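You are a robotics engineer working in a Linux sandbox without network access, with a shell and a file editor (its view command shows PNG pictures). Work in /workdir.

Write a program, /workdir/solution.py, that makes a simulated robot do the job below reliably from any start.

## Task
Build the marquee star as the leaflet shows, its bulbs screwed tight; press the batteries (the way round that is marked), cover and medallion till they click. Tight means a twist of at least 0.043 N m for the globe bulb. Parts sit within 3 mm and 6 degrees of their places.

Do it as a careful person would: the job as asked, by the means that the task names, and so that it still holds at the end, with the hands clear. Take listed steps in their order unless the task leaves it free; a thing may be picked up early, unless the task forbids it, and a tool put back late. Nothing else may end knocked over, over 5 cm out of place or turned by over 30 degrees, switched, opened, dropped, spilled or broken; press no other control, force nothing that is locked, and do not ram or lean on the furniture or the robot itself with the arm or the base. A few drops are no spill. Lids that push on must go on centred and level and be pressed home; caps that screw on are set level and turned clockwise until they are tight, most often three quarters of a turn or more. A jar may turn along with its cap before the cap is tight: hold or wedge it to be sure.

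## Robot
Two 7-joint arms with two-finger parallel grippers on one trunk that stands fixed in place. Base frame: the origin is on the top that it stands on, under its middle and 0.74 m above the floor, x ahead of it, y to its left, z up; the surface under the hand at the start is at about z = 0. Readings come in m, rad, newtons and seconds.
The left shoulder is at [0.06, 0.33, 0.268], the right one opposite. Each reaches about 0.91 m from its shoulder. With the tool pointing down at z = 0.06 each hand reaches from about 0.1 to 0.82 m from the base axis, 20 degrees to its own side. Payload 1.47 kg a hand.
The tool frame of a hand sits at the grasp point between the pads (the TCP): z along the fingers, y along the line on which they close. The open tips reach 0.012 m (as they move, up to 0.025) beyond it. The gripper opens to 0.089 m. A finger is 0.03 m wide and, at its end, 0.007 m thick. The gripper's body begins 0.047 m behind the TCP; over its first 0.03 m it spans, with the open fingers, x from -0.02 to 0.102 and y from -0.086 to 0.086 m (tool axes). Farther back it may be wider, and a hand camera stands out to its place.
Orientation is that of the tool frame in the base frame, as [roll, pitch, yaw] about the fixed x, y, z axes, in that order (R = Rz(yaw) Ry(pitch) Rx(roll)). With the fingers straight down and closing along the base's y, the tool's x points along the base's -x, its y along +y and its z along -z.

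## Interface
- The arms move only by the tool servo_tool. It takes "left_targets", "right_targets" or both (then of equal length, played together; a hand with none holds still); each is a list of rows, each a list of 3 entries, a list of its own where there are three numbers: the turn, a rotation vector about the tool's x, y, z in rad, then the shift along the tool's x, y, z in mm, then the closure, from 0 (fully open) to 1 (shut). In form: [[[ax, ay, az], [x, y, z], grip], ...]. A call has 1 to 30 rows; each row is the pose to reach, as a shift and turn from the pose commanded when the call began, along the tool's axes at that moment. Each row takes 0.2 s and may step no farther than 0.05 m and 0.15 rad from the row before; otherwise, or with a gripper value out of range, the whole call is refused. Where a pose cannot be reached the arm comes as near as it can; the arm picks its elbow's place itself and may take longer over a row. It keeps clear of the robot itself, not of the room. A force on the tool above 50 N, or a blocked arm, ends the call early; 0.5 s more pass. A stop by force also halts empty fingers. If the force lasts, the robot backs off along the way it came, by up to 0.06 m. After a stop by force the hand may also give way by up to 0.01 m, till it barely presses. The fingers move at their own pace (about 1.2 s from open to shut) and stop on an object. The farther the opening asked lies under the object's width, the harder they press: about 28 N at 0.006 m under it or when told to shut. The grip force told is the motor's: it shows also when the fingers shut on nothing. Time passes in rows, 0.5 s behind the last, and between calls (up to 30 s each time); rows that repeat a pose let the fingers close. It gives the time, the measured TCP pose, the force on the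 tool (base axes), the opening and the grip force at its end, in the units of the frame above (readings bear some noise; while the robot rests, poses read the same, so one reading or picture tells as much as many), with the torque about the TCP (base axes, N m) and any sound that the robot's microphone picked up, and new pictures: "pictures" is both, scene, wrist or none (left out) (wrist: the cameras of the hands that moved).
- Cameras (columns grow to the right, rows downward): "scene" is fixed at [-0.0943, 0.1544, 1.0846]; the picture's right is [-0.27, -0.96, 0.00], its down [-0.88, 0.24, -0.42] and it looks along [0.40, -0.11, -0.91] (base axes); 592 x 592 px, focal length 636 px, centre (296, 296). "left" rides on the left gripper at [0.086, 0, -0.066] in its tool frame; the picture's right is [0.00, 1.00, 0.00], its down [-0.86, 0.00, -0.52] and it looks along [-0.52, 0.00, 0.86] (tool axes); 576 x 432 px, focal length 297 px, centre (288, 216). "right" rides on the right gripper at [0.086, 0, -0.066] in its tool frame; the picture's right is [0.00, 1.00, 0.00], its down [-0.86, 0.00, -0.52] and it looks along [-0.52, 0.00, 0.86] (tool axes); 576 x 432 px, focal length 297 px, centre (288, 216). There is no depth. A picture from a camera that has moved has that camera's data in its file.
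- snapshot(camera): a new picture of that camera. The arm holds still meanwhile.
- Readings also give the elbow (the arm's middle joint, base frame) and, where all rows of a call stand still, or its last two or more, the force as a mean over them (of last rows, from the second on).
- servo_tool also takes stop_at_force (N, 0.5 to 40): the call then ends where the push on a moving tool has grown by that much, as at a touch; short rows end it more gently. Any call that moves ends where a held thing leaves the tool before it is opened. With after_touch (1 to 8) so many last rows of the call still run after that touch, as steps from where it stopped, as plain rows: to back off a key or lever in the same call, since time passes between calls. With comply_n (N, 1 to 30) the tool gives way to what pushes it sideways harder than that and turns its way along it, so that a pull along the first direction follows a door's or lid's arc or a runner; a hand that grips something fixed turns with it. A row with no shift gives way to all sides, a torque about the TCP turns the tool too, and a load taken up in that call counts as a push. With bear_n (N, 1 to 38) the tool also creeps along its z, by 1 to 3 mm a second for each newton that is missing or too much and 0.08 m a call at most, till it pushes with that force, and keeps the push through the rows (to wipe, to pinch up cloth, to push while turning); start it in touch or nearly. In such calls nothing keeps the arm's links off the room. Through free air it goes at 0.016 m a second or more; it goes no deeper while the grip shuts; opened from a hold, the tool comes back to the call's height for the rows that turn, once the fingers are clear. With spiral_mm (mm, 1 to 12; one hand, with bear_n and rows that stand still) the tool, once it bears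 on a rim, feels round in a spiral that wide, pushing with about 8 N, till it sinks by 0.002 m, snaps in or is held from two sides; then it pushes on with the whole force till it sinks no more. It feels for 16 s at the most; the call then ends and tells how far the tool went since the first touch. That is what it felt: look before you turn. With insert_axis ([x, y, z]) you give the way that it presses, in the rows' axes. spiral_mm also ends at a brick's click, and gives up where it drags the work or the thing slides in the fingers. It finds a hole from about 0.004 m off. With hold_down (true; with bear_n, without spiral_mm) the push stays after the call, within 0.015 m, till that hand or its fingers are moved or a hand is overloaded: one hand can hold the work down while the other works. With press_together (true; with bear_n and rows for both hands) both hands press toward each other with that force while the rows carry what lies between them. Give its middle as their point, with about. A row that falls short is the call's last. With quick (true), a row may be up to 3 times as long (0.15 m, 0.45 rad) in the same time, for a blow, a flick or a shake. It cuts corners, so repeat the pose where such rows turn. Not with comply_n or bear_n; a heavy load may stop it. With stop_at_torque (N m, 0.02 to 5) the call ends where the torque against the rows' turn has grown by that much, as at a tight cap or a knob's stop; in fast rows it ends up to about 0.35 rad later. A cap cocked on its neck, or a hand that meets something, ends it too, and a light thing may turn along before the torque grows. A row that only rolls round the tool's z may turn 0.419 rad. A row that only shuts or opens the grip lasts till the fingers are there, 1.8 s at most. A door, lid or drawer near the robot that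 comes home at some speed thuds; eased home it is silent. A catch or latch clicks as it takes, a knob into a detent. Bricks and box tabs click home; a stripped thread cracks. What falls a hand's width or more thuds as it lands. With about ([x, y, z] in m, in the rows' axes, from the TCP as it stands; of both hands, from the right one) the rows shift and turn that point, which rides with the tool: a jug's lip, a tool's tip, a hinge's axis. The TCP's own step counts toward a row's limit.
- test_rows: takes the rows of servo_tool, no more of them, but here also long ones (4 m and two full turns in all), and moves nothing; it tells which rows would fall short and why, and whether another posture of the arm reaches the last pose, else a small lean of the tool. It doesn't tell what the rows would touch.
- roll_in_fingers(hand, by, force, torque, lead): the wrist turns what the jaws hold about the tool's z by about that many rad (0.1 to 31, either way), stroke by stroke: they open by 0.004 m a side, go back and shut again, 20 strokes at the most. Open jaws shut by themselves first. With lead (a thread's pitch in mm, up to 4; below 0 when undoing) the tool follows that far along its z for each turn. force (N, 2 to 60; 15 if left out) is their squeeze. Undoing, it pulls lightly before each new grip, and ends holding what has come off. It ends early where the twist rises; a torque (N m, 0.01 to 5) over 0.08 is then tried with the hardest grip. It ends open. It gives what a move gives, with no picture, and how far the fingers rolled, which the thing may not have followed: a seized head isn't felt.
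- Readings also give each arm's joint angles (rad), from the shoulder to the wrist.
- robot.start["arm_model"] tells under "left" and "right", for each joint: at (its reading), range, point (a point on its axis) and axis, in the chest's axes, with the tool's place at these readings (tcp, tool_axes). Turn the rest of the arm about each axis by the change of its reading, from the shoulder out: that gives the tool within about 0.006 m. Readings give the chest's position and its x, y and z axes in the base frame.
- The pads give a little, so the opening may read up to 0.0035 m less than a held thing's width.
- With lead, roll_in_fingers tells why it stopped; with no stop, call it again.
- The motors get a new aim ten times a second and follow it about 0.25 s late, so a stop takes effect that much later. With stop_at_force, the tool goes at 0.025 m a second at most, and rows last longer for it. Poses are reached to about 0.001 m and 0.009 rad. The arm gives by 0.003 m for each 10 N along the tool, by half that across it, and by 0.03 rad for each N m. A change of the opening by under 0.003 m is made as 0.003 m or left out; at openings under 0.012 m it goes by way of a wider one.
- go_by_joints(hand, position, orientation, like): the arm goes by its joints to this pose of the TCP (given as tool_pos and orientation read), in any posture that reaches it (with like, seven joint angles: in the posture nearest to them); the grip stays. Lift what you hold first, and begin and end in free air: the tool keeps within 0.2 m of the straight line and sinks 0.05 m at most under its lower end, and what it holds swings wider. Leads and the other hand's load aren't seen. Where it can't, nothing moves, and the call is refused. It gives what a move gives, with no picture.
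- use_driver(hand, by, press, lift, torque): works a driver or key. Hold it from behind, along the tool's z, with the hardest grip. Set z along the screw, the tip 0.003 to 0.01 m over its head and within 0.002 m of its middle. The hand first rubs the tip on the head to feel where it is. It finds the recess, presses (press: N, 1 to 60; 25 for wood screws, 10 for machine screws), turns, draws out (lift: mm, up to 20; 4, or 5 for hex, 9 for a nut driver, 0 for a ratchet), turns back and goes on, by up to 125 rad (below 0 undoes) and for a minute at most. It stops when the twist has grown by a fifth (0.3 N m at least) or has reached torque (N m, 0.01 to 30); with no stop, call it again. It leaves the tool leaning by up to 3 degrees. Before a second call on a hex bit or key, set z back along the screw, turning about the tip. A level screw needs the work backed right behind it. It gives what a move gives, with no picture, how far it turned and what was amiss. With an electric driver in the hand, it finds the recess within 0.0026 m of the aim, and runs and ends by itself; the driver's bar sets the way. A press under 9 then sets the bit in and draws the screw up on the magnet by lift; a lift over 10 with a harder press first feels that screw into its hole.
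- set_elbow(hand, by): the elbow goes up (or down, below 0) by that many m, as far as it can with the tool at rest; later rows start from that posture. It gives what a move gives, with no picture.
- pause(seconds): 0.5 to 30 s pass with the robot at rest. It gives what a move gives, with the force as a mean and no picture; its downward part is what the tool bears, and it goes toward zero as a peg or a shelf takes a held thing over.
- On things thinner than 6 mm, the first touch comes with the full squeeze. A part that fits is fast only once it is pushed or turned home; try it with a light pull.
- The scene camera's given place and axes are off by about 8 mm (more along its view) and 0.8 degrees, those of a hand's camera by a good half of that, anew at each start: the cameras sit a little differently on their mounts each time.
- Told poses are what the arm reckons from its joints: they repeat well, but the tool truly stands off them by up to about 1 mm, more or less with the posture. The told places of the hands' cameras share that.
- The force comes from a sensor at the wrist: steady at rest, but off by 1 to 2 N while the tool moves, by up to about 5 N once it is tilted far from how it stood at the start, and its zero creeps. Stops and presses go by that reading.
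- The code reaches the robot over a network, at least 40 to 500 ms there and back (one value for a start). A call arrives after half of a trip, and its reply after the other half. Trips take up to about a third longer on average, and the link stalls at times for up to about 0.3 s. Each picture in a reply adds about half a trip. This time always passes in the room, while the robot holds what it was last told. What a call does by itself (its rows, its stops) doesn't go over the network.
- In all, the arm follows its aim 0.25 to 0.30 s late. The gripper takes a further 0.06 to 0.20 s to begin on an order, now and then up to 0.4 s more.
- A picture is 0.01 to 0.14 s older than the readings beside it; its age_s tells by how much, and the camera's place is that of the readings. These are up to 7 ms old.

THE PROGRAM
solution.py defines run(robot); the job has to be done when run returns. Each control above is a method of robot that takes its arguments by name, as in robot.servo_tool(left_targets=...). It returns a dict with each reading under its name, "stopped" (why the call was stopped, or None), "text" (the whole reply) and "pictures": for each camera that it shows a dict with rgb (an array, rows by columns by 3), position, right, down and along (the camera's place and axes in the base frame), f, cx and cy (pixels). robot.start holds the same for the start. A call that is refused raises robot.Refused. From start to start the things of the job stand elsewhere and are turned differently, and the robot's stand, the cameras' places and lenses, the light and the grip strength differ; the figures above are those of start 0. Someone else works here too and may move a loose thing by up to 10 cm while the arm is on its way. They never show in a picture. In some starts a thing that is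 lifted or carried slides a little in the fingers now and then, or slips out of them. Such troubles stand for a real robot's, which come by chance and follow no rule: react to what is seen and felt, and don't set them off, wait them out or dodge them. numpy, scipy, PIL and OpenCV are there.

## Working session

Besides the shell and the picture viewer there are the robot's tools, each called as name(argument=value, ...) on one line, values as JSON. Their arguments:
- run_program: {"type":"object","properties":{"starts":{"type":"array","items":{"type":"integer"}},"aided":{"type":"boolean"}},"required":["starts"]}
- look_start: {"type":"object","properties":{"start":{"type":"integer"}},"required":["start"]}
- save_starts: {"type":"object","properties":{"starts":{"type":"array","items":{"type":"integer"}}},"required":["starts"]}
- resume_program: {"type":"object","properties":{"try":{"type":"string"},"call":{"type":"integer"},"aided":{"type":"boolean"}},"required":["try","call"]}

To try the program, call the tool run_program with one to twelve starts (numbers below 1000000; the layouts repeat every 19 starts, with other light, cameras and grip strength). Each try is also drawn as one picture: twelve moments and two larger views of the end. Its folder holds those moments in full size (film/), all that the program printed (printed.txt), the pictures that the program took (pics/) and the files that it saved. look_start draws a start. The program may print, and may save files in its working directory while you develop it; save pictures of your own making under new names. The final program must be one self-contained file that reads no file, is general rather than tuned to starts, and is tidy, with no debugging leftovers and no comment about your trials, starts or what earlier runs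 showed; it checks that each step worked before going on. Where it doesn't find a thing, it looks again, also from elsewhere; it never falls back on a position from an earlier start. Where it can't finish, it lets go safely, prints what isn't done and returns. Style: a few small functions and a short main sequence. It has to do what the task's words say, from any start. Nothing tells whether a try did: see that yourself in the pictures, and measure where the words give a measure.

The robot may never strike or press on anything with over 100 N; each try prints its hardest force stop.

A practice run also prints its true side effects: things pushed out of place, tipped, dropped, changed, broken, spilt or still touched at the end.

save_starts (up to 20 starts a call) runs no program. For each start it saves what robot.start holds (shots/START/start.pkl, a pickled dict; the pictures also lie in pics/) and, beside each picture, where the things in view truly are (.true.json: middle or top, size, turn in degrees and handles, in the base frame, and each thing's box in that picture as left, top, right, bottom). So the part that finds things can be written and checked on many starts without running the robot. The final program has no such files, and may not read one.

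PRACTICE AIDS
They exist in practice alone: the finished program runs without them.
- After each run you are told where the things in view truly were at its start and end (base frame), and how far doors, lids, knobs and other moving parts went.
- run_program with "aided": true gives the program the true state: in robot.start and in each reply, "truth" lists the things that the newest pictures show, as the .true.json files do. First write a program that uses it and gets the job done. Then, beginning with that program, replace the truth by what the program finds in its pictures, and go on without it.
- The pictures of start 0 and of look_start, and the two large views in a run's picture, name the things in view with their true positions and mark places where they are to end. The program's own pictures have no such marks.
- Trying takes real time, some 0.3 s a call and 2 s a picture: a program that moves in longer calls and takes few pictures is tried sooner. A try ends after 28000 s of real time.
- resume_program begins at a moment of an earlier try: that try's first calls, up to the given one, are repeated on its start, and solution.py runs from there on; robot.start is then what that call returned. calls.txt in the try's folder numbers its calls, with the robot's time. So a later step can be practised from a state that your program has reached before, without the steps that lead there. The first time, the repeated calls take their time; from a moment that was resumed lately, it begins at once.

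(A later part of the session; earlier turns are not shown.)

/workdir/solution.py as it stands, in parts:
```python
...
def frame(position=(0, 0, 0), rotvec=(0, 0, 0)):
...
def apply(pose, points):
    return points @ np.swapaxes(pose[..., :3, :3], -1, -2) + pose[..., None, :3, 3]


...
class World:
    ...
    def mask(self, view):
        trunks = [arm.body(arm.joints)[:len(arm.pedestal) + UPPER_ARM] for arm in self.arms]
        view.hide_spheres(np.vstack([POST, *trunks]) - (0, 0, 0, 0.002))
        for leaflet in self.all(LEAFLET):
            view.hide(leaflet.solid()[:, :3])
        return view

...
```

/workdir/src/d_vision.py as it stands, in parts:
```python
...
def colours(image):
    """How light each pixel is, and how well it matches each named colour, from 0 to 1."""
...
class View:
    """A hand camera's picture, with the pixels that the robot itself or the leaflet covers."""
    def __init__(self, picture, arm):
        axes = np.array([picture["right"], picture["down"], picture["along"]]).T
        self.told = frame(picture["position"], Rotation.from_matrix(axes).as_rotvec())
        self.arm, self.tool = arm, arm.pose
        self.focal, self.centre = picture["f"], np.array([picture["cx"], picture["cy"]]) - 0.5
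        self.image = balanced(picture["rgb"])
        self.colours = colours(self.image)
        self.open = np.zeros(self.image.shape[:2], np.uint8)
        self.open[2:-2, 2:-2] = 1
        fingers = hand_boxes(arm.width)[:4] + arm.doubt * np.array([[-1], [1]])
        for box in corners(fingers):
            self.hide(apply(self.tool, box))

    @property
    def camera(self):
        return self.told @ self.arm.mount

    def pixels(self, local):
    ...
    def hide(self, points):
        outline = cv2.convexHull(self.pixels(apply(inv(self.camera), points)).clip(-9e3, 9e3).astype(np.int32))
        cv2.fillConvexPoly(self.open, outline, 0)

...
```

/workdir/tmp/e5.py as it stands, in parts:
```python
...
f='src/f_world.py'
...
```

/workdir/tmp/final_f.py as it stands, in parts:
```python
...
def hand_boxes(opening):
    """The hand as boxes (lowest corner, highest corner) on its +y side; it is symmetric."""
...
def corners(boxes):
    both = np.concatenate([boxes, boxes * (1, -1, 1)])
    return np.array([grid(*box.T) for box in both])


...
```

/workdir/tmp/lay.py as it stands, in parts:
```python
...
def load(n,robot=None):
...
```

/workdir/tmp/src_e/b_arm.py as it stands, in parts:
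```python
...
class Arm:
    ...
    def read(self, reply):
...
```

```bash
cd /workdir && cat dev/replay.py; sed -n 135,175p src/d_vision.py; sed -n 1,84p src/f_world.py; cat tmp/lf3.py; ls tmp/*.py -t | head; cat src/*main*.py 2>/dev/null | head -120; ls src
```

```text
NAMES={'shell':'star shell','face':'star face','holder':'bulb holder','battery rest':'battery rest','battery':'battery','cover':'battery cover','medallion':'medallion','bulb':'globe bulb','leaflet':'leaflet'}
MID={'shell':(0.0129,0,0.021),'bulb':(0,0,0.01),'holder':(0,0,.0095),'cover':(0,0,.008),'medallion':(0,0,.0125),'leaflet':(.092,0,.133),'battery rest':(0,0,.004),'face':(0,0,.0095)}
def err(truth,kind,pose):
    """(xy error mm, z error mm, yaw error deg) against the nearest true thing"""
    c=[t for t in truth if t['name']==NAMES[kind.name]]
    if not c: return (np.nan,)*3
    poses=pose@FIFTHS@shift(x=0.012) if kind is FACE else pose[None]
    P=spot(poses@frame(MID.get(kind.name,(0,0,0))))
    D=cdist(P[:,:2],np.array([t['centre'][:2] for t in c])); i,j=np.unravel_index(D.argmin(),D.shape); t=c[j]
    h=np.degrees(heading(pose))
    wrap=lambda a,m:(a+m/2)%m-m/2
    if kind is BULB: y=wrap(np.degrees(np.arctan2(pose[1,2],pose[0,2]))-t['yaw']-180,360) if t['tilt']>10 else 0; return 1000*D[i,j],1000*(P[i,2]-t['centre'][2]),y,np.degrees(slant(pose))-t['tilt']
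    y={'shell':wrap(h-t['yaw']-90,360),'face':wrap(h-t['yaw']-90,72),'holder':wrap(h-t['yaw'],360),'cover':wrap(h-t['yaw'],180),'medallion':0,'leaflet':wrap(h-t['yaw']-90,360),'battery rest':wrap(h-t['yaw'],180)}.get(kind.name,wrap(h-t['yaw'],360))
    return 1000*D[i,j],1000*(P[i,2]-t['centre'][2]),y
def fmt(e): return '/'.join('%.0f'%x for x in e)
class Replay:
    class Refused(Exception): pass
    def __init__(s,run):
        L=read_log(run+'/log.pkl'); s.start=L[0][2]; s.shots=[]; T={}; state=s.start
        for name,kw,rep in L:
            if isinstance(rep,str): continue
            for t in rep.get('truth',[]): T[(t['name'],tuple(t['centre']))]=t
            if 'left_tool_pos' in rep: state=rep
            if name=='snapshot': s.shots.append((state,kw['camera'],rep))
        s.truth=list(T.values()); s.k=0
    def snapshot(s,camera):
        state,cam,rep=s.shots[s.k]; s.k+=1; assert cam==camera,(cam,camera)
        for a in s.world.arms: a.read(state)
        return rep
        best = trials[np.argsort(0.004 * (trials ** 2).sum(1) - scores)[:30]]
        middle, width = best.mean(0), best.std(0) + 0.03
    pose = nudged(pose, axes, middle * spread)
    return pose, likeness(views, probes, pose)


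def search(views, kind, places, count=1, taken=()):
    """The best poses of a kind of thing over the places, apart from each other and the taken spots, with their likeness."""
    middle = likeness(views, kind.probes[:1], frame(places))
    poses = combine(frame(places[np.argsort(-middle)[:np.clip((middle > 0.55).sum(), 1, 2500)]]), turn(z=kind.turns))
    scores = np.concatenate([likeness(views, kind.probes, part) for part in np.array_split(poses, len(poses) // 4000 + 1)])
    spread = (kind.step, kind.step, 0, 0, 0, np.diff(kind.turns).max(initial=0) / 2)
    found = []
    while len(found) < count + 2 and scores.max() > 0.3:
        start = poses[scores.argmax()]
        pose, score = settle(views, kind.probes, start, spread)
        if all(norm(spot(pose) - other) > 0.025 for other in (*taken, *(spot(other) for other, _ in found))):
            found.append((pose, score))
        scores[cdist(spot(poses), [spot(start), spot(pose)]).min(1) < 0.02] = 0
    return sorted(found, key=lambda entry: -entry[1])


def fit_edges(views, kind, posed, spread, reaches):
    """Finds the unknowns for which the model, posed(unknowns) in each camera's frame, lies on the edges.

    Returns them and the share of the edge points in sight that agree.
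    """
    spread = np.asarray(spread, float)
    unknowns = np.zeros(len(spread))
    for reach in reaches:
        found = [view.edges(kind, pose, reach) for view, pose in zip(views, posed(unknowns * spread))]

        def misses(values):
            return np.nan_to_num(np.concatenate([((view.pixels(apply(pose, points)) - pixels) * normals).sum(1)
                                                 for view, pose, (points, pixels, normals)
                                                 in zip(views, posed(values * spread), found)]), nan=99)

        miss = misses(unknowns)
        slopes = np.array([misses(unknowns + 0.01 * step) - miss for step in np.eye(len(spread))]).T / 0.01
        step = np.zeros(len(spread))
        for _ in range(5):
# ---------------------------------------------------------------- finding things

NEEDED = ((FACE, 1), (HOLDER, 1), (REST, 1), (BATTERY, 2), (COVER, 1), (MEDALLION, 1), (BULB, 5))
SURVEY = ((0.54, 0.15, 1.6, 0.13), (0.47, 0.16, 1.7, 0.6), (0.42, 0.28, 2.3, 0.6), (0.18, 0.15, -1.3, 0.4))
SECOND_LOOK = ((0.3, 0.08, -0.9, 0.0), (0.43, 0.1, 0.0, 0.3), (0.34, 0.26, 1.4, 0.45))


class World:
    """The arms and what is known to lie around them."""

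    def __init__(self, robot):
        self.robot, self.arms = robot, [Arm(robot, "left"), Arm(robot, "right")]
        self.things, self.handled, self.table, self.covered, self.shell = [], set(), None, None, None
        self.bounds, self.beside = np.array([[0, 0, -1, -0.29]]), np.zeros((0, 4))
        self.random = np.random.default_rng(0)

    def other(self, arm):
        return self.arms[1 - self.arms.index(arm)]

    def clicked(self):
        return any(arm.clicked for arm in self.arms)

    def forget_barred(self):
        for arm in self.arms:
            arm.barred.clear()

    def all(self, kind):
        return [thing for thing in self.things if thing.kind is kind]

    def obstacles(self, arm, ignore=(), parked=False):
        """Spheres to keep clear of, each with a margin: the robot won't go close to itself."""
        other = self.other(arm)
        robot = np.vstack([POST, arm.pedestal, other.body(PARKED if parked else other.joints)])
        things = [spheres(thing.solid()) for thing in self.things if thing not in (arm.load, *ignore)]
        return np.vstack([spheres(robot, 0.02), spheres(self.beside), *things])

    def on_table(self, step, centre=(0.4, 0), radius=1.0, margin=0.0):
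        points = grid(*(middle + np.arange(-radius, radius, step) for middle in centre[:2]), 0)
        return points[(points[:, :2] @ self.table[:, :2].T + self.table[:, 2]).max(1) < -margin]

    def places(self, kind, centre=(0.4, 0), radius=1.1):
        """Where a loose thing may have its origin: on the table, on flat things or in a seat."""
        points = self.on_table(kind.step, centre, radius, kind.margin)
        if kind not in (LEAFLET, SHELL, HOLDER, REST, FACE):
            flat = [thing.solid() for thing in self.things if thing.kind in (HOLDER, REST)]
            flat += [Thing(FACE, self.shell.pose @ seat).solid() for seat in self.shell.seats(FACE)]
            for solid in flat:
                gaps, nearest = KDTree(solid[:, :2]).query(points[:, :2], distance_upper_bound=0.007)
                points[np.isfinite(gaps), 2] = solid[nearest[np.isfinite(gaps)], 2]
        points[:, 2] += kind.height
        if kind is BULB:
            points = np.vstack([points, *(spot(holder.pose @ STANDS) for holder in self.all(HOLDER))])
        if kind in SEATS:
            points = np.vstack([points, spot(self.shell.pose @ SEATS[kind])])
        return points[norm(points[:, :2] - centre[:2], axis=1) < radius]

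    def stance(self, globe):
        """The direction of the stem if a bulb with its globe there stands in the holder or in a socket."""
        seats = np.vstack([self.shell.pose @ SEATS[BULB], *(holder.pose @ STANDS for holder in self.all(HOLDER))])
        offsets = spot(seats) - globe
        for offset in offsets[(norm(offsets[:, :2], axis=1) < 0.014) & (abs(offsets[:, 2] + 0.001) < 0.007)]:
            return unit(np.append(offset[:2] * ramp(norm(offset[:2]), 0.0015, 0.003), -0.028))
        return None

    def taken(self, kind, but=None):
        """The origins of the known things of a kind, loose or mounted."""
        return np.array([(9, 9, 9), *(spot(thing.pose) for thing in self.all(kind) if thing is not but),
                         *(spot(self.shell.pose @ seat) for seat in self.shell.seats(kind))])

    def mask(self, view):
        trunks = [arm.body(arm.joints)[:len(arm.pedestal) + UPPER_ARM] for arm in self.arms]
        view.hide_spheres(np.vstack([POST, *trunks]) - (0, 0, 0, 0.002))
        for leaflet in self.all(LEAFLET):
            view.hide(leaflet.solid()[:, :3])
        return view

    def look(self, arm):
        """A new picture. What the hand holds is measured in it and then masked."""
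        view = View(self.robot.snapshot(camera=arm.name)["pictures"][arm.name], arm)
        if arm.load:
            measure_hold(arm, view)
            view.hide_spheres(arm.load.solid() + (0, 0, 0, 0.005))
        return self.mask(view)

exec(open('/workdir/tmp/t4.py').read().split("if __name__")[0])
for run in sorted(glob.glob('runs/021_*'))[int(sys.argv[1])::2]:
    r,w,views,s=prep(run); ok=find_parts(w,views); print(run[-7:],show(w.shell.pose)[[0,1,5]],ok,len(w.things),flush=True)
tmp/final_f.py
tmp/z2.py
tmp/z6.py
tmp/z5.py
tmp/z4.py
tmp/z3.py
tmp/z1.py
tmp/final_e.py
tmp/e.py
tmp/k5.py
a_geometry.py
b_arm.py
c_parts.py
d_vision.py
e_plan.py
f_world.py
g_handling.py
h_job.py
```

```bash
cd /workdir && python - <<'E'
import cv2,numpy as np,glob
fs=sorted(f for f in glob.glob('runs/038_start147/pics/*.png') if '/000_' not in f)[:8]
ims=[cv2.imread(f) for f in fs]
m=np.vstack([np.hstack(ims[i:i+4]) for i in (0,4)])
cv2.imwrite('tmp/m.png',cv2.resize(m,None,fx=.8,fy=.8,interpolation=cv2.INTER_AREA))
E
```

```text
(no output)
```

View /workdir/tmp/m.png

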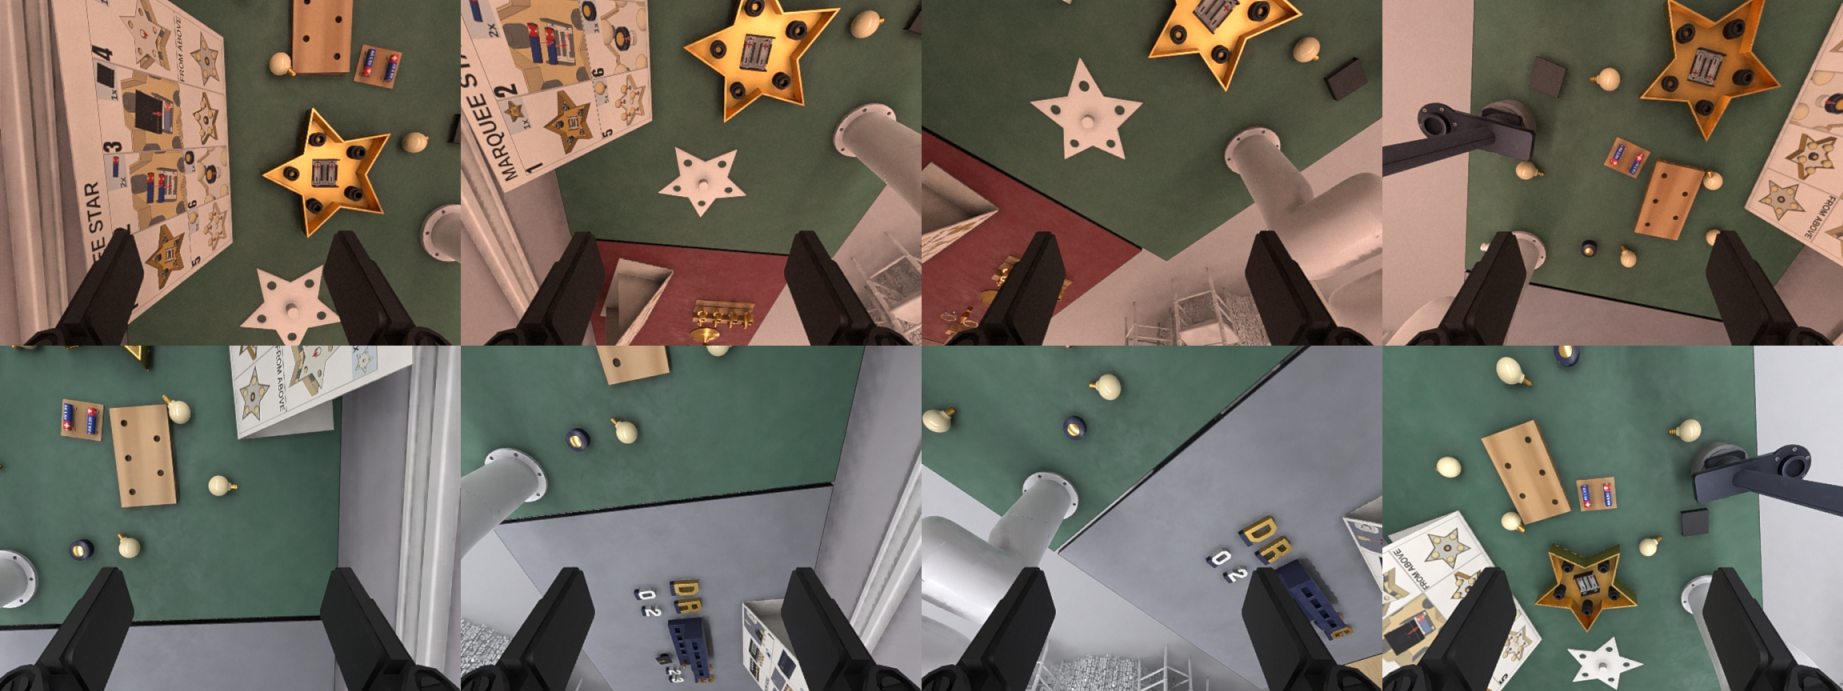

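```bash
cd /workdir && export OMP_NUM_THREADS=1 OPENBLAS_NUM_THREADS=1 && cat > tmp/cast.py <<'E'
import cv2,numpy as np,glob,re,os,pickle
seen={}
for run in sorted(glob.glob('runs/*_start*')):
    s=int(run.split('start')[1])
    for cam in ('left','right'):
        fs=sorted(f for f in glob.glob(f'{run}/pics/*_{cam}.png') if '/000_' not in f)
        if len(fs)>20 and os.path.basename(fs[0])<'030' and int(run[5:8])>=15: seen[s,cam]=fs
rows=[]
for (s,cam),fs in seen.items():
    im=cv2.imread(fs[0])[...,::-1].astype(np.float32)+4
    p=cv2.blur(im,(5,5))[::4,::4].reshape(-1,3)
    u,v=np.log(p[:,0]/p[:,1]),np.log(p[:,2]/p[:,1])
    g=-(u+v)/2*(p[:,1]>33)
    g=np.minimum(-u,-v*1.5)*(p[:,1]>33)
    top=np.argsort(-g)[len(g)//50:len(g)//6]
    t=np.median(p[top],0)
    green=(p[:,1]>1.12*p[:,0])&(p[:,1]>1.05*p[:,2])&(p[:,1]>33)
    old=np.median(p[green],0) if green.mean()>.01 else np.float32((70,91,77))
    fing=np.median(np.vstack([im[370:400,90:130].reshape(-1,3),im[370:400,450:490].reshape(-1,3)]),0)
    fing=np.vstack([im[370:400,90:130].reshape(-1,3),im[370:400,450:490].reshape(-1,3)]).mean(0)
    rows.append((s,cam,t[1]/t[0],t[1]/t[2],t[1],green.mean(),old[1]/old[0],old[1]/old[2],fing[1]/fing[0],fing[1]/fing[2],fing[1]))
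pickle.dump(seen,open('tmp/cast_files.pkl','wb'))
print(len(rows))
for key in (2,3,4):
    rows.sort(key=lambda r:r[key]); print('by',key)
    for r in rows[:7]+rows[-7:]: print('%4d %5s  G/R %.2f G/B %.2f G %3.0f  share %.2f old %.2f %.2f  finger %.2f %.2f %.0f'%r)
a=np.array([r[2:] for r in rows]); print(np.log(a[:,:2]).mean(0),np.log(a[:,:2]).std(0), 'table/finger',np.log(a[:,:2]/a[:,6:8]).mean(0),np.log(a[:,:2]/a[:,6:8]).std(0))
E
python tmp/cast.py; cat src/h_job.py | tail -120; grep -n "balanced\|View(" src/*.py
```

```text
243
by 2
 147  left  G/R 1.03 G/B 1.29 G  82  share 0.00 old 1.30 1.18  finger 0.77 1.15 30
 127  left  G/R 1.14 G/B 1.19 G  87  share 0.21 old 1.14 1.19  finger 0.87 1.06 31
 136 right  G/R 1.17 G/B 1.20 G 100  share 0.41 old 1.15 1.19  finger 0.88 1.06 46
  74  left  G/R 1.17 G/B 1.17 G  91  share 0.32 old 1.17 1.17  finger 0.91 1.03 34
  62  left  G/R 1.18 G/B 1.19 G  80  share 0.30 old 1.17 1.18  finger 0.91 1.06 33
 123 right  G/R 1.19 G/B 1.19 G  95  share 0.39 old 1.17 1.19  finger 0.91 1.06 35
  91  left  G/R 1.19 G/B 1.20 G  82  share 0.29 old 1.18 1.20  finger 0.90 1.06 22
 117 right  G/R 1.35 G/B 1.13 G 107  share 0.46 old 1.33 1.12  finger 1.04 0.98 49
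 149 right  G/R 1.35 G/B 1.11 G 111  share 0.44 old 1.32 1.10  finger 1.03 0.95 43
 112 right  G/R 1.36 G/B 1.07 G 101  share 0.36 old 1.33 1.07  finger 1.05 0.92 34
 139 right  G/R 1.36 G/B 1.10 G  98  share 0.44 old 1.33 1.09  finger 1.03 0.94 48
 100  left  G/R 1.37 G/B 1.11 G  71  share 0.32 old 1.36 1.11  finger 1.07 0.96 24
  35 right  G/R 1.38 G/B 1.12 G  96  share 0.45 old 1.34 1.10  finger 1.05 0.95 37
  74 right  G/R 1.52 G/B 1.05 G 102  share 0.04 old 1.49 1.06  finger 1.17 0.89 39
by 3
  74 right  G/R 1.52 G/B 1.05 G 102  share 0.04 old 1.49 1.06  finger 1.17 0.89 39
 112 right  G/R 1.36 G/B 1.07 G 101  share 0.36 old 1.33 1.07  finger 1.05 0.92 34
  19  left  G/R 1.30 G/B 1.09 G  91  share 0.35 old 1.29 1.08  finger 1.03 0.95 34
 120  left  G/R 1.32 G/B 1.09 G  85  share 0.36 old 1.31 1.08  finger 1.03 0.95 34
 110 right  G/R 1.32 G/B 1.09 G 121  share 0.40 old 1.29 1.08  finger 1.01 0.93 48
  58  left  G/R 1.29 G/B 1.10 G  84  share 0.39 old 1.27 1.08  finger 0.96 0.94 30
  50  left  G/R 1.34 G/B 1.10 G 100  share 0.33 old 1.33 1.09  finger 1.06 0.96 37
   9 right  G/R 1.22 G/B 1.20 G 103  share 0.39 old 1.20 1.19  finger 0.94 1.05 33
 136 right  G/R 1.17 G/B 1.20 G 100  share 0.41 old 1.15 1.19  finger 0.88 1.06 46
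  91  left  G/R 1.19 G/B 1.20 G  82  share 0.29 old 1.18 1.20  finger 0.90 1.06 22
  84 right  G/R 1.25 G/B 1.20 G 105  share 0.40 old 1.22 1.19  finger 0.94 1.03 33
 153 right  G/R 1.20 G/B 1.21 G  92  share 0.37 old 1.18 1.20  finger 0.91 1.06 36
 144  left  G/R 1.20 G/B 1.22 G  99  share 0.30 old 1.19 1.22  finger 0.93 1.10 36
 147  left  G/R 1.03 G/B 1.29 G  82  share 0.00 old 1.30 1.18  finger 0.77 1.15 30
by 4
 134  left  G/R 1.24 G/B 1.19 G  70  share 0.40 old 1.21 1.18  finger 0.91 1.03 26
 100  left  G/R 1.37 G/B 1.11 G  71  share 0.32 old 1.36 1.11  finger 1.07 0.96 24
   0  left  G/R 1.26 G/B 1.15 G  73  share 0.36 old 1.24 1.14  finger 0.96 1.00 27
  20  left  G/R 1.30 G/B 1.14 G  74  share 0.41 old 1.28 1.12  finger 0.97 0.98 27
  12  left  G/R 1.27 G/B 1.13 G  76  share 0.34 old 1.26 1.12  finger 1.00 0.98 30
  60 right  G/R 1.29 G/B 1.17 G  76  share 0.45 old 1.26 1.16  finger 0.98 1.02 33
 130  left  G/R 1.27 G/B 1.16 G  77  share 0.40 old 1.26 1.15  finger 0.98 1.01 29
 133 right  G/R 1.25 G/B 1.19 G 122  share 0.43 old 1.21 1.18  finger 0.96 1.02 51
  68 right  G/R 1.29 G/B 1.14 G 122  share 0.39 old 1.27 1.13  finger 0.99 0.97 55
 125 right  G/R 1.31 G/B 1.13 G 122  share 0.39 old 1.29 1.12  finger 1.01 0.97 49
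  97 right  G/R 1.28 G/B 1.16 G 122  share 0.41 old 1.25 1.15  finger 0.98 1.00 46
 108 right  G/R 1.27 G/B 1.11 G 124  share 0.38 old 1.24 1.10  finger 0.98 0.96 50
  15 right  G/R 1.31 G/B 1.14 G 124  share 0.40 old 1.28 1.13  finger 1.00 0.98 40
 135 right  G/R 1.33 G/B 1.12 G 126  share 0.40 old 1.30 1.11  finger 1.01 0.96 43
[0.24282862 0.14082382] [0.03503125 0.02390886] table/finger [0.26209859 0.14039445] [0.01615112 0.01350115]
    release(arm)


def free_roll(world, arm, sense):
    """How far the tool can roll on in that sense, up to 2.8 rad."""
    rolls = np.arange(1, 29) * 0.1
    gaps = hand_clearance(arm.aim @ turn(z=sense * rolls), BULB.width + 0.012, world.obstacles(arm), world.bounds)
    blocked = (gaps < min(0.005, 0.8 * gaps[0])) | (abs(arm.joints[6] + arm.chain.roll_sense * sense * rolls) > 2.9)
    return rolls[blocked].min(initial=2.9) - 0.1


def turn_back(world, arm, socket):
    """Takes a new, upright grip on the bulb, at its middle and as far round as there is room."""
    arm.set_opening(BULB.width + 0.012)
    arm.aim = arm.pose
    arm.reach(socket @ turn(z=heading(inv(socket) @ arm.pose)) @ shift(z=-BULB.tips - fingertip(BULB.width)))
    arm.play(arm.aim @ turn(z=-free_roll(world, arm, -1) * np.arange(1, 9) / 8))
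    arm.set_opening(0)
    if abs(arm.width - BULB.width) > 0.003:
        raise Setback("the bulb is not in its socket")


def screw_tight(world, arm, socket, brisk):
    """Turns the bulb clockwise, briskly by that angle and then bit by bit, until the twist is high; returns how far.

    A twist does not count while the fingers have crept down to where they may meet the shell's rim.
    """
    twists, twist, turned = [arm.twist], 0.0, 0.0
    for _ in range(200):
        low = spot(arm.pose)[2] < spot(socket)[2] + 0.006
        if twist > TIGHT and not low:
            return turned
        if low or free_roll(world, arm, 1) < 0.4 or "out of reach" in arm.reply["text"]:
            turn_back(world, arm, socket)
        start, guard = arm.pose, {"stop_at_torque": 0.1} if brisk > turned + 0.3 else {}
        step = 0.04 if twist > 0.3 * TIGHT and not guard else 0.14
        angles = np.arange(step, max(step + 0.01, min(free_roll(world, arm, 1), brisk - turned) * bool(guard)), step)
        if arm.play(socket @ turn(z=angles) @ inv(socket) @ arm.aim, bear_n=3, **guard):
            brisk = 0
        turned += heading(inv(start) @ arm.pose)
        twist = arm.twist - np.median(twists)
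        twists.append(arm.twist)
    raise Setback("the bulb does not get tight")


def fit_bulb(world):
    shell, seats = world.shell, open_seats(world.shell, BULB, 12)
    begun = [bulb for bulb in world.all(BULB) if norm(spot(shell.pose @ seats) - spot(bulb.pose), axis=1).min() < 0.014]
    arm = grasp(world, begun[0], begun[0].pose[None]) if begun else None
    if not begun:
        if not any(map(standing, world.all(BULB))):
            stand_bulb(world)
        arm = fetch(world, list(filter(standing, world.all(BULB))), shell.pose @ seats)
        set_in(world, arm, shell, shift(z=0.0035) @ seats, 0.003)
    elif arm is None:
        raise Setback("no hand can take the bulb in the socket")
    bulb, arm.load = arm.load, None
    seat = seats[norm(spot(shell.pose @ seats) - spot(bulb.pose), axis=1).argmin()]
    world.things.remove(bulb)
    turned = screw_tight(world, arm, frame(spot(shell.pose @ seat)) @ DOWN, 0 if begun else 17)
    if min(spot(bulb.pose)[2], 0.069) - LEAD * turned > spot(seat)[2]:
        raise Setback("the bulb is stuck before it has sunk in")
    mount(world, bulb, shift(z=-0.0035) @ seat)
    arm.set_opening(BULB.width + 0.012)
    arm.rise(HOVER)


def put_away(world, arm):
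    """Puts the load down: a bulb in the holder, else on a free spot, or at the worst on what is below."""
    kind = arm.load.kind
    with suppress(Setback):
        if kind is BULB:
            stand_bulb(world, arm)
    with suppress(Setback):
        if arm.holds():
            set_down(world, arm, free_spots(world, arm.load, turn(y=(LYING, 2.4)) if kind is BULB else np.eye(4)))
    for _ in range(10):
        if arm.holds() and arm.move(shift(z=-0.05) @ arm.aim, pace=0.003, stop_at_force=3):
            release(arm)


def clear_hands(world):
    """Raises the hands and puts down what they still hold."""
    for arm in world.arms:
        if arm.load:
            arm.play(np.tile(arm.aim, (6, 1, 1)))
        if not arm.holds():
            arm.load = None
            arm.set_opening(arm.opening or arm.width + 0.012)
        if spot(arm.pose)[2] < 0.16:
            arm.move(shift(z=0.17 - spot(arm.pose)[2]) @ arm.aim, pace=0.005, stop_at_force=10)
        if arm.load:
            put_away(world, arm)


STEPS = {BATTERY: fit_battery, COVER: fit_cover, FACE: fit_face, BULB: fit_bulb, MEDALLION: fit_medallion}


def still_to_do(world):
    return [kind for kind in SEATS for _ in SEATS[kind][len(world.shell.seats(kind)) if world.shell else 0:]]


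def run(robot):
    world, stations, failures = World(robot), SURVEY, []
    for arm in world.arms:
        arm.move(shift(z=max(0, 0.36 - spot(arm.pose)[2])) @ arm.pose)
    while still_to_do(world) and failures.count(len(still_to_do(world))) < ATTEMPTS:
        try:
            clear_hands(world)
            survey(world, stations)
            set_upright(world, still_to_do(world)[0])
            for kind in still_to_do(world):
                STEPS[kind](world)
        except (Setback, robot.Refused) as trouble:
            print("Setback:", trouble)
            stations = SURVEY + SECOND_LOOK
            failures.append(len(still_to_do(world)))
    with suppress(Setback, robot.Refused):
        clear_hands(world)
    print("Not done:", ", ".join(kind.name for kind in still_to_do(world)) or "nothing")
src/d_vision.py:7:def balanced(rgb):
src/d_vision.py:42:        self.image = balanced(picture["rgb"])
src/f_world.py:79:        view = View(self.robot.snapshot(camera=arm.name)["pictures"][arm.name], arm)
```

```bash
cd /workdir && sed -n 104,135p src/b_arm.py; grep -n "def hand_boxes" -A14 src/*.py; cat tmp/z2.py | head -40
```

```text
    """One arm: its commands and its latest readings."""

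    def __init__(self, robot, name):
        self.robot, self.name = robot, name
        chest = frame(robot.start["chest position"],
                      Rotation.from_matrix(np.array(robot.start["chest axes"]).T).as_rotvec())
        self.chain = Chain(robot.start["arm_model"][name], chest)
        column = np.linspace(self.chain.shoulder * (1, 1, 0), self.chain.shoulder, 9)
        self.pedestal = np.vstack([spheres(column, 0.055), spheres(ring(0.06, 0, 16) + column[0], 0.012)])
        self.mount, self.doubt = np.eye(4), 0.008
        self.load, self.gripped, self.hold = None, None, None
        self.barred, self.clicked = [], False
        self.read(robot.start)
        self.aim, self.opening = self.pose, self.width

    def read(self, reply):
        self.reply = reply
        self.pose = frame(reply[self.name + "_tool_pos"],
                          Rotation.from_euler("xyz", reply[self.name + "_orientation"]).as_rotvec())
        self.joints = np.array(reply[self.name + "_joint angles"])
        self.width = reply[self.name + "_gripper_width"]
        self.force, self.twist = np.array(reply[self.name + "_wrist_force"]), reply[self.name + "_wrist_torque"][2]
        self.clicked |= "snap" in str(reply.get("heard"))

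    def body(self, joints):
        hand = apply(self.chain.forward(joints[None])[0][0], vectors(z=(-0.13, -0.08, -0.03)))
        return np.vstack([self.pedestal, spheres(self.chain.links(joints[None])[0], LINK_RADII), spheres(hand, 0.1)])

    def rows(self, poses):
        closure = float(np.clip(1 - self.opening / FULL_OPENING, 0, 1))
        return {self.name + "_targets": [[list(rotvec(step)), list(spot(step) * 1000), closure]
                                         for step in inv(self.aim) @ poses]}
src/b_arm.py:20:def hand_boxes(opening):
src/b_arm.py-21-    """The hand as boxes (lowest corner, highest corner) on its +y side; it is symmetric."""
src/b_arm.py-22-    tip, pad = fingertip(opening), opening / 2
src/b_arm.py-23-    return np.array([[(-.016, pad, tip - .02), (.016, pad + .008, tip)],
src/b_arm.py-24-                     [(-.016, pad, tip - .036), (.016, pad + .014, tip - .02)],
src/b_arm.py-25-                     [(-.018, pad, tip - .049), (.018, pad + .025, tip - .036)],
src/b_arm.py-26-                     [(-.02, pad, tip - .1), (.02, pad + .04, tip - .049)],
src/b_arm.py-27-                     [(-.03, -.055, -.077), (.04, .055, -.047)],
src/b_arm.py-28-                     [(-.045, -.06, -.15), (.045, .06, -.077)],
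src/b_arm.py-29-                     [(0, -.025, -.105), (.105, .025, -.047)]])
src/b_arm.py-30-
src/b_arm.py-31-
src/b_arm.py-32-def corners(boxes):
src/b_arm.py-33-    both = np.concatenate([boxes, boxes * (1, -1, 1)])
src/b_arm.py-34-    return np.array([grid(*box.T) for box in both])
exec(open('/workdir/tmp/hf.py').read())
r,w,views=prep('runs/036_start133'); find_parts(w,views)
pickle.dump((r.k,[a.mount for a in w.arms]),open('/workdir/tmp/z2.pkl','wb'))
a=w.arms[1]; ims=[]; H=w.all(HOLDER)[0]
r.seek(472); a.width=.053; v=w.look(a)
S=spot(H.pose@STANDS); P=(H.pose@STANDS)[norm(S-spot(a.pose),axis=1).argmin()]
b=Thing(BULB,P); w.things.append(b); print(recognise(w,H,v),recognise(w,b,v),show(b.pose),b.pose[:3,2]*100,show(a.pose)); ims.append(overlay(v,[(BULB,b.pose)],3,330))
hold=inv(a.pose)@b.pose; a.load=b; a.width=.0393; a.gripped=a.hold=shift(y=-hold[1,3])@hold
ang=lambda h:np.degrees([np.arctan2(h[0,2],h[2,2]),np.arcsin(h[1,2])])
print('hold',spot(a.hold)*1000,ang(a.hold))
_hs=held_stem
def held_stem(view,pose):
    near=DIRECTIONS[DIRECTIONS@pose[:3,2]>0.6]; f=find_stem([view],pose,near,-0.25*norm(near-pose[:3,2],axis=1)); print("    ",ang(inv(a.pose)@f),[round(float(refine([view],STEM_ALONE,g,(0,0,0,0.05,0.05,0),g,(6,4,3,2))[1]),2) for g in (pose,f)],end=" "); p=_hs(view,pose); ims.append(overlay(view,[(BULB,p@shift(z=.025))],3,330)*0+overlay(view,[(BULB,p)],3,500)[:330,85:415]); return p
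while r.shots[r.k][0]<586:
    c=r.shots[r.k][0]; v=w.look(a); print(c,'hold',spot(a.hold)*1000,ang(a.hold),'gripped',ang(a.gripped),'tool tilt %.0f z %.0f'%(np.degrees(slant(a.pose)),1e3*spot(a.pose)[2]))
sheet_out(ims,7,.75)
```

save_starts(starts=[1000,1001,1002,1003,1004,1005,1006,1007,1008,1009,1010,1011,1012,1013,1014,1015,1016,1017,1018,1019])

```text
shots/1000: start.pkl, pics/000_scene.true.json, pics/000_right.true.json, pics/000_left.true.json
shots/1001: start.pkl, pics/000_scene.true.json, pics/000_right.true.json, pics/000_left.true.json
shots/1002: start.pkl, pics/000_scene.true.json, pics/000_right.true.json, pics/000_left.true.json
shots/1003: start.pkl, pics/000_scene.true.json, pics/000_right.true.json, pics/000_left.true.json
shots/1004: start.pkl, pics/000_scene.true.json, pics/000_right.true.json, pics/000_left.true.json
shots/1005: start.pkl, pics/000_scene.true.json, pics/000_right.true.json, pics/000_left.true.json
shots/1006: start.pkl, pics/000_scene.true.json, pics/000_right.true.json, pics/000_left.true.json
shots/1007: start.pkl, pics/000_scene.true.json, pics/000_right.true.json, pics/000_left.true.json
shots/1008: start.pkl, pics/000_scene.true.json, pics/000_right.true.json, pics/000_left.true.json
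shots/1009: start.pkl, pics/000_scene.true.json, pics/000_right.true.json, pics/000_left.true.json
shots/1010: start.pkl, pics/000_scene.true.json, pics/000_right.true.json, pics/000_left.true.json
shots/1011: start.pkl, pics/000_scene.true.json, pics/000_right.true.json, pics/000_left.true.json
shots/1012: start.pkl, pics/000_scene.true.json, pics/000_right.true.json, pics/000_left.true.json
shots/1013: start.pkl, pics/000_scene.true.json, pics/000_right.true.json, pics/000_left.true.json
shots/1014: start.pkl, pics/000_scene.true.json, pics/000_right.true.json, pics/000_left.true.json
shots/1015: start.pkl, pics/000_scene.true.json, pics/000_right.true.json, pics/000_left.true.json
shots/1016: start.pkl, pics/000_scene.true.json, pics/000_right.true.json, pics/000_left.true.json
shots/1017: start.pkl, pics/000_scene.true.json, pics/000_right.true.json, pics/000_left.true.json
shots/1018: start.pkl, pics/000_scene.true.json, pics/000_right.true.json, pics/000_left.true.json
shots/1019: start.pkl, pics/000_scene.true.json, pics/000_right.true.json, pics/000_left.true.json
```

```bash
cd /workdir && export OMP_NUM_THREADS=1 OPENBLAS_NUM_THREADS=1 && python - <<'E'
def sub(f,a,b):
    s=open(f).read()
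    assert s.count(a)==1,(f,a,s.count(a))
    open(f,'w').write(s.replace(a,b))
sub('src/d_vision.py','''def balanced(rgb):
    """The picture, scaled so that the green table top has one fixed colour."""
    image = rgb.astype(np.float32) + 4
''','''def colour_cast(image, fingers):
    """A camera's colour cast, told by its picture of the grey fingers, which fill most of the mask."""
    pixels = cv2.blur(image, (5, 5))[fingers]
    grey = pixels[pixels.sum(1) <= np.median(pixels.sum(1))].mean(0)
    return grey / grey[1]


def balanced(image):
    """The picture, scaled so that the green table top has one fixed colour."""
''')
sub('src/d_vision.py','''        self.image = balanced(picture["rgb"])
        self.colours = colours(self.image)
        self.open = np.zeros(self.image.shape[:2], np.uint8)
''','''        image = picture["rgb"].astype(np.float32) + 4
        self.open = np.zeros(image.shape[:2], np.uint8)
''')
sub('src/d_vision.py','''            self.hide(apply(self.tool, box))
''','''            self.hide(apply(self.tool, box))
        if arm.cast is None:
            arm.cast = colour_cast(image, self.open == 0)
        self.image = balanced(image / arm.cast)
        self.colours = colours(self.image)
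''')
sub('src/b_arm.py','self.mount, self.doubt = np.eye(4), 0.008','self.mount, self.doubt, self.cast = np.eye(4), 0.008, None')
E
python dev/build.py; cat tmp/hf.py; cat > tmp/cast2.py <<'E'
import pickle,json,glob,sys
exec(open('/workdir/solution.py').read())
seen=pickle.load(open('tmp/cast_files.pkl','rb'))
class A: pass
def view(f):
    pic=json.load(open(f[:-3]+'json')); pic['rgb']=cv2.imread(f)[...,::-1]
    a=A(); a.width=.0887; a.doubt=.008; a.cast=None; a.mount=np.eye(4)
    cam=frame(pic['position'],Rotation.from_matrix(np.array([pic['right'],pic['down'],pic['along']]).T).as_rotvec())
    m=frame((.086,0,-.066),Rotation.from_matrix(np.array([[0,1,0],[-.86,0,-.52],[-.52,0,.86]]).T).as_rotvec())
    a.pose=cam@inv(m)
    return View(pic,a),a,pic
if __name__=='__main__':
    rows=[]
    for (s,cam),fs in seen.items():
        v,a,pic=view(fs[0])
        im=(pic['rgb'].astype(np.float32)+4)/a.cast
        p=cv2.blur(im,(5,5))[::4,::4].reshape(-1,3)
        green=(p[:,1]>1.12*p[:,0])&(p[:,1]>1.05*p[:,2])&(p[:,1]>33)
        t=np.median(p[green],0)
        rows.append((s,cam,t[1]/t[0],t[1]/t[2],t[1],green.mean(),*a.cast[[0,2]]))
    for key in (2,3,5):
        rows.sort(key=lambda r:r[key]); print('by',key)
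        for r in rows[:4]+rows[-4:]: print('%4d %5s  G/R %.2f G/B %.2f G %3.0f  share %.2f cast %.2f %.2f'%r)
    a=np.array([r[2:] for r in rows]); print(np.exp(np.log(a[:,:2]).mean(0)),np.log(a[:,:2]).std(0))
E
python tmp/cast2.py
```

```text
# loader for hook-free runs
exec(open('/workdir/dev/lib.py').read())
import re,os
from PIL import Image
class HF:
    class Refused(Exception): pass
    def __init__(s,run):
        n=int(run.split('start')[-1].strip('/'))
        s.start=pickle.load(open('/workdir/shots/%d/start.pkl'%n,'rb'))
        fs=sorted((int(os.path.basename(f).split('_')[0]),f) for f in glob.glob(run+'/pics/*.png') if '/000_' not in f)
        calls=[(int(l.split()[0]),float(l.split()[1])) for l in open(run+'/calls.txt') if 'snapshot' in l]
        assert len(fs)==len(calls),(len(fs),len(calls))
        s.shots=[(c,t,f,json.load(open(f[:-4]+'.json'))) for (c,t),(k,f) in zip(calls,fs)]; s.k=0
    def seek(s,call): s.k=[i for i,x in enumerate(s.shots) if x[0]>=call][0]
    def side(s): return 'right' if 'right' in s.shots[s.k][2] else 'left'
    def far(s): return s.k<len(s.shots) and abs(s.shots[s.k][3]['position'][2]-0.5)<0.02
    def snapshot(s,camera):
        c,t,f,j=s.shots[s.k]; s.k+=1; assert camera in f
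        p=dict(j,rgb=np.array(Image.open(f).convert('RGB')))
        cam=frame(j['position'],Rotation.from_matrix(np.array([j['right'],j['down'],j['along']]).T).as_rotvec())
        a=s.world.arms[camera=='right']; 
        if not hasattr(s,'c'):
            s.c={}
            for b in s.world.arms:
                q=s.start['pictures'][b.name]; c0=frame(q['position'],Rotation.from_matrix(np.array([q['right'],q['down'],q['along']]).T).as_rotvec()); s.c[b.name]=inv(b.pose)@c0
        a.pose=cam@inv(s.c[camera]); s.world.other(a).joints=PARKED.copy()
        jn,ok=a.chain.solve(a.pose[None],a.chain.seeds(a.pose[None],0,0)); a.joints=jn[0]
        return {'pictures':{camera:p}}
travel=vantage=lambda *a,**k:None
def far_views(r,w,n=99):
    o=[]
    while r.far() and len(o)<n: o.append(w.look(w.arms[r.side()=='right']))
    return o
def prep(run):
    r=HF(run); w=World(r); r.world=w
    views=far_views(r,w); find_room(w,views); find_shell(w,views)
    for a in reversed(w.arms): calibrate(w,a)
    return r,w,views
def parts(w): return '; '.join(t.kind.name+' '+' '.join('%.0f'%x for x in show(t.pose)[[0,1,2,5]]) for t in w.things)
by 2
  37  left  G/R 1.13 G/B 1.06 G  84  share 0.16 cast 0.89 0.92
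  75  left  G/R 1.13 G/B 1.07 G  84  share 0.16 cast 0.86 0.95
  18  left  G/R 1.13 G/B 1.06 G  81  share 0.06 cast 0.88 0.93
 141  left  G/R 1.14 G/B 1.05 G  75  share 0.02 cast 0.85 0.92
   1  left  G/R 1.30 G/B 1.12 G 109  share 0.39 cast 1.03 1.01
  58  left  G/R 1.33 G/B 1.11 G  91  share 0.40 cast 1.05 1.02
 134  left  G/R 1.33 G/B 1.09 G  76  share 0.40 cast 1.10 0.93
  20  left  G/R 1.33 G/B 1.12 G  83  share 0.41 cast 1.05 0.99
by 3
 121  left  G/R 1.23 G/B 1.05 G  85  share 0.00 cast 0.95 0.92
 147  left  G/R 1.19 G/B 1.05 G  73  share 0.02 cast 1.14 0.80
  14  left  G/R 1.18 G/B 1.05 G  81  share 0.07 cast 0.89 0.95
  64  left  G/R 1.15 G/B 1.05 G  62  share 0.00 cast 0.90 0.90
 119 right  G/R 1.23 G/B 1.12 G 111  share 0.38 cast 1.01 0.97
  43 right  G/R 1.23 G/B 1.12 G  98  share 0.38 cast 0.95 0.99
  53 right  G/R 1.25 G/B 1.13 G 113  share 0.39 cast 1.01 0.99
  30 right  G/R 1.26 G/B 1.14 G  92  share 0.38 cast 1.01 1.00
by 5
  64  left  G/R 1.15 G/B 1.05 G  62  share 0.00 cast 0.90 0.90
 121  left  G/R 1.23 G/B 1.05 G  85  share 0.00 cast 0.95 0.92
 147  left  G/R 1.19 G/B 1.05 G  73  share 0.02 cast 1.14 0.80
 141  left  G/R 1.14 G/B 1.05 G  75  share 0.02 cast 0.85 0.92
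  60  left  G/R 1.20 G/B 1.10 G 105  share 0.51 cast 0.93 0.94
  98  left  G/R 1.18 G/B 1.08 G 115  share 0.52 cast 0.93 0.93
  79  left  G/R 1.22 G/B 1.11 G 106  share 0.52 cast 0.96 0.97
   3  left  G/R 1.19 G/B 1.10 G 116  share 0.52 cast 0.94 0.94
[1.18399893 1.08143434] [0.028662   0.01666475]
```

```bash
cd /workdir && export OMP_NUM_THREADS=1 OPENBLAS_NUM_THREADS=1 && cat > tmp/cast3.py <<'E'
exec(open('/workdir/tmp/cast2.py').read().split("if __name__")[0])
rows=[];ims=[]
for (s,cam),fs in seen.items():
    v,a,pic=view(fs[0]); im=pic['rgb'].astype(np.float32)+4; b=cv2.blur(im,(5,5))
    p=b[::4,::4].reshape(-1,3); u,w=np.log(p[:,0]/p[:,1]),np.log(p[:,2]/p[:,1])
    g=np.minimum(-u,-w*1.5+(s==147 and cam=='left')*-.3+(s==74)*.1)*(p[:,1]>33); t=np.median(p[np.argsort(-g)[len(g)//50:len(g)//6]],0)
    px=b[v.open==0]; o=[]
    for q in (.1,.2,.3):
        c=px[px.sum(1)<=np.quantile(px.sum(1),q)].mean(0); o.append(np.log(t[1]/t[[0,2]])-np.log(c[1]/c[[0,2]]))
    for k in (1,2):
        box=hand_boxes(a.width)[k]; box=box.mean(0)+(box-box.mean(0))*.5
        v.open[:]=1
        for bx in corners(box[None]): v.hide(apply(v.tool,bx))
        c=np.median(b[v.open==0],0); o.append(np.log(t[1]/t[[0,2]])-np.log(c[1]/c[[0,2]]))
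    rows.append(o)
rows=np.array(rows); np.set_printoptions(precision=3,suppress=True)
print(np.hstack([rows.mean(0),rows.std(0),rows.min(0),rows.max(0)]))
E
python tmp/cast3.py
```

```text
[[0.27  0.143 0.012 0.015 0.238 0.088 0.319 0.172]
 [0.265 0.137 0.011 0.014 0.235 0.097 0.313 0.163]
 [0.262 0.134 0.011 0.014 0.225 0.086 0.305 0.16 ]
 [0.261 0.134 0.014 0.016 0.226 0.094 0.315 0.167]
 [0.267 0.149 0.026 0.014 0.014 0.027 0.302 0.173]]
```

```bash
cd /workdir && export OMP_NUM_THREADS=1 OPENBLAS_NUM_THREADS=1 && python - <<'E'
def sub(f,a,b):
    s=open(f).read()
    assert s.count(a)==1,(f,a,s.count(a))
    open(f,'w').write(s.replace(a,b))
sub('src/d_vision.py','''told by its picture of the grey fingers, which fill most of the mask."""''','''told by its picture of the grey fingers: the darkest part of their mask."""''')
sub('src/d_vision.py','np.median(pixels.sum(1))]','np.quantile(pixels.sum(1), 0.2)]')
E
python dev/build.py; cat > tmp/cast4.py <<'E'
exec(open('/workdir/tmp/cast2.py').read().split("if __name__")[0])
def table(im):
    p=cv2.blur(im,(5,5))[::4,::4].reshape(-1,3)
    green=(p[:,1]>1.12*p[:,0])&(p[:,1]>1.05*p[:,2])&(p[:,1]>33)
    return (np.median(p[green],0) if green.mean()>.01 else np.float32((70,91,77))),green.mean()
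rows=[]
for (s,cam),fs in seen.items():
    if s<120 and s!=74: continue
    v,a,pic=view(fs[0]); d=[]
    for f in fs[::6]:
        im=cv2.imread(f)[...,::-1].astype(np.float32)+4
        (o,so),(n,sn)=table(im),table(im/a.cast); n=n*a.cast
        d.append([*np.log(n/o),sn,so,*np.log(n[1]/n[[0,2]]),*np.log(o[1]/o[[0,2]])])
    d=np.array(d); u=np.c_[d[:,0]-d[:,1],d[:,2]-d[:,1],d[:,1]]
    rows.append((s,cam,*abs(u).max(0),d[:,3].min(),d[:,4].min(),*d[:,5:].std(0)))
rows.sort(key=lambda r:-max(r[2:4]))
for r in rows[:10]: print('%4d %5s maxdiff u %.3f v %.3f light %.3f  min share new %.2f old %.2f  std new %.3f %.3f old %.3f %.3f'%r)
print(np.median([r[2:] for r in rows],0).round(3))
E
python tmp/cast4.py; nproc
```

```text
 147  left maxdiff u 0.250 v 0.093 light 0.159  min share new 0.32 old 0.00  std new 0.006 0.004 old 0.000 0.000
  74 right maxdiff u 0.152 v 0.097 light 0.499  min share new 0.37 old 0.04  std new 0.006 0.002 old 0.053 0.026
 136 right maxdiff u 0.026 v 0.006 light 0.306  min share new 0.22 old 0.11  std new 0.020 0.010 old 0.013 0.009
 139 right maxdiff u 0.012 v 0.017 light 0.006  min share new 0.35 old 0.37  std new 0.013 0.006 old 0.012 0.010
 127  left maxdiff u 0.017 v 0.005 light 0.038  min share new 0.30 old 0.13  std new 0.011 0.004 old 0.007 0.004
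 120  left maxdiff u 0.014 v 0.001 light 0.095  min share new 0.36 old 0.31  std new 0.017 0.011 old 0.013 0.011
 142 right maxdiff u 0.010 v 0.005 light 0.015  min share new 0.25 old 0.23  std new 0.013 0.006 old 0.011 0.005
 123 right maxdiff u 0.009 v 0.004 light 0.018  min share new 0.24 old 0.22  std new 0.015 0.008 old 0.013 0.008
 153 right maxdiff u 0.008 v 0.004 light 0.009  min share new 0.26 old 0.23  std new 0.014 0.007 old 0.013 0.007
  74  left maxdiff u 0.007 v 0.002 light 0.025  min share new 0.30 old 0.27  std new 0.012 0.006 old 0.010 0.007
[0.001 0.001 0.002 0.325 0.304 0.012 0.007 0.012 0.007]
1
```

save_starts(starts=[147,148,1020,1021,1022,1023,1024,1025,1026,1027,1028,1029,1030,1031,1032,1033,1034,1035,1036,1037])

```text
shots/147: start.pkl, pics/000_scene.true.json, pics/000_right.true.json, pics/000_left.true.json
shots/148: start.pkl, pics/000_scene.true.json, pics/000_right.true.json, pics/000_left.true.json
shots/1020: start.pkl, pics/000_scene.true.json, pics/000_right.true.json, pics/000_left.true.json
shots/1021: start.pkl, pics/000_scene.true.json, pics/000_right.true.json, pics/000_left.true.json
shots/1022: start.pkl, pics/000_scene.true.json, pics/000_right.true.json, pics/000_left.true.json
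shots/1023: start.pkl, pics/000_scene.true.json, pics/000_right.true.json, pics/000_left.true.json
shots/1024: start.pkl, pics/000_scene.true.json, pics/000_right.true.json, pics/000_left.true.json
shots/1025: start.pkl, pics/000_scene.true.json, pics/000_right.true.json, pics/000_left.true.json
shots/1026: start.pkl, pics/000_scene.true.json, pics/000_right.true.json, pics/000_left.true.json
shots/1027: start.pkl, pics/000_scene.true.json, pics/000_right.true.json, pics/000_left.true.json
shots/1028: start.pkl, pics/000_scene.true.json, pics/000_right.true.json, pics/000_left.true.json
shots/1029: start.pkl, pics/000_scene.true.json, pics/000_right.true.json, pics/000_left.true.json
shots/1030: start.pkl, pics/000_scene.true.json, pics/000_right.true.json, pics/000_left.true.json
shots/1031: start.pkl, pics/000_scene.true.json, pics/000_right.true.json, pics/000_left.true.json
shots/1032: start.pkl, pics/000_scene.true.json, pics/000_right.true.json, pics/000_left.true.json
shots/1033: start.pkl, pics/000_scene.true.json, pics/000_right.true.json, pics/000_left.true.json
shots/1034: start.pkl, pics/000_scene.true.json, pics/000_right.true.json, pics/000_left.true.json
shots/1035: start.pkl, pics/000_scene.true.json, pics/000_right.true.json, pics/000_left.true.json
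shots/1036: start.pkl, pics/000_scene.true.json, pics/000_right.true.json, pics/000_left.true.json
shots/1037: start.pkl, pics/000_scene.true.json, pics/000_right.true.json, pics/000_left.true.json
```

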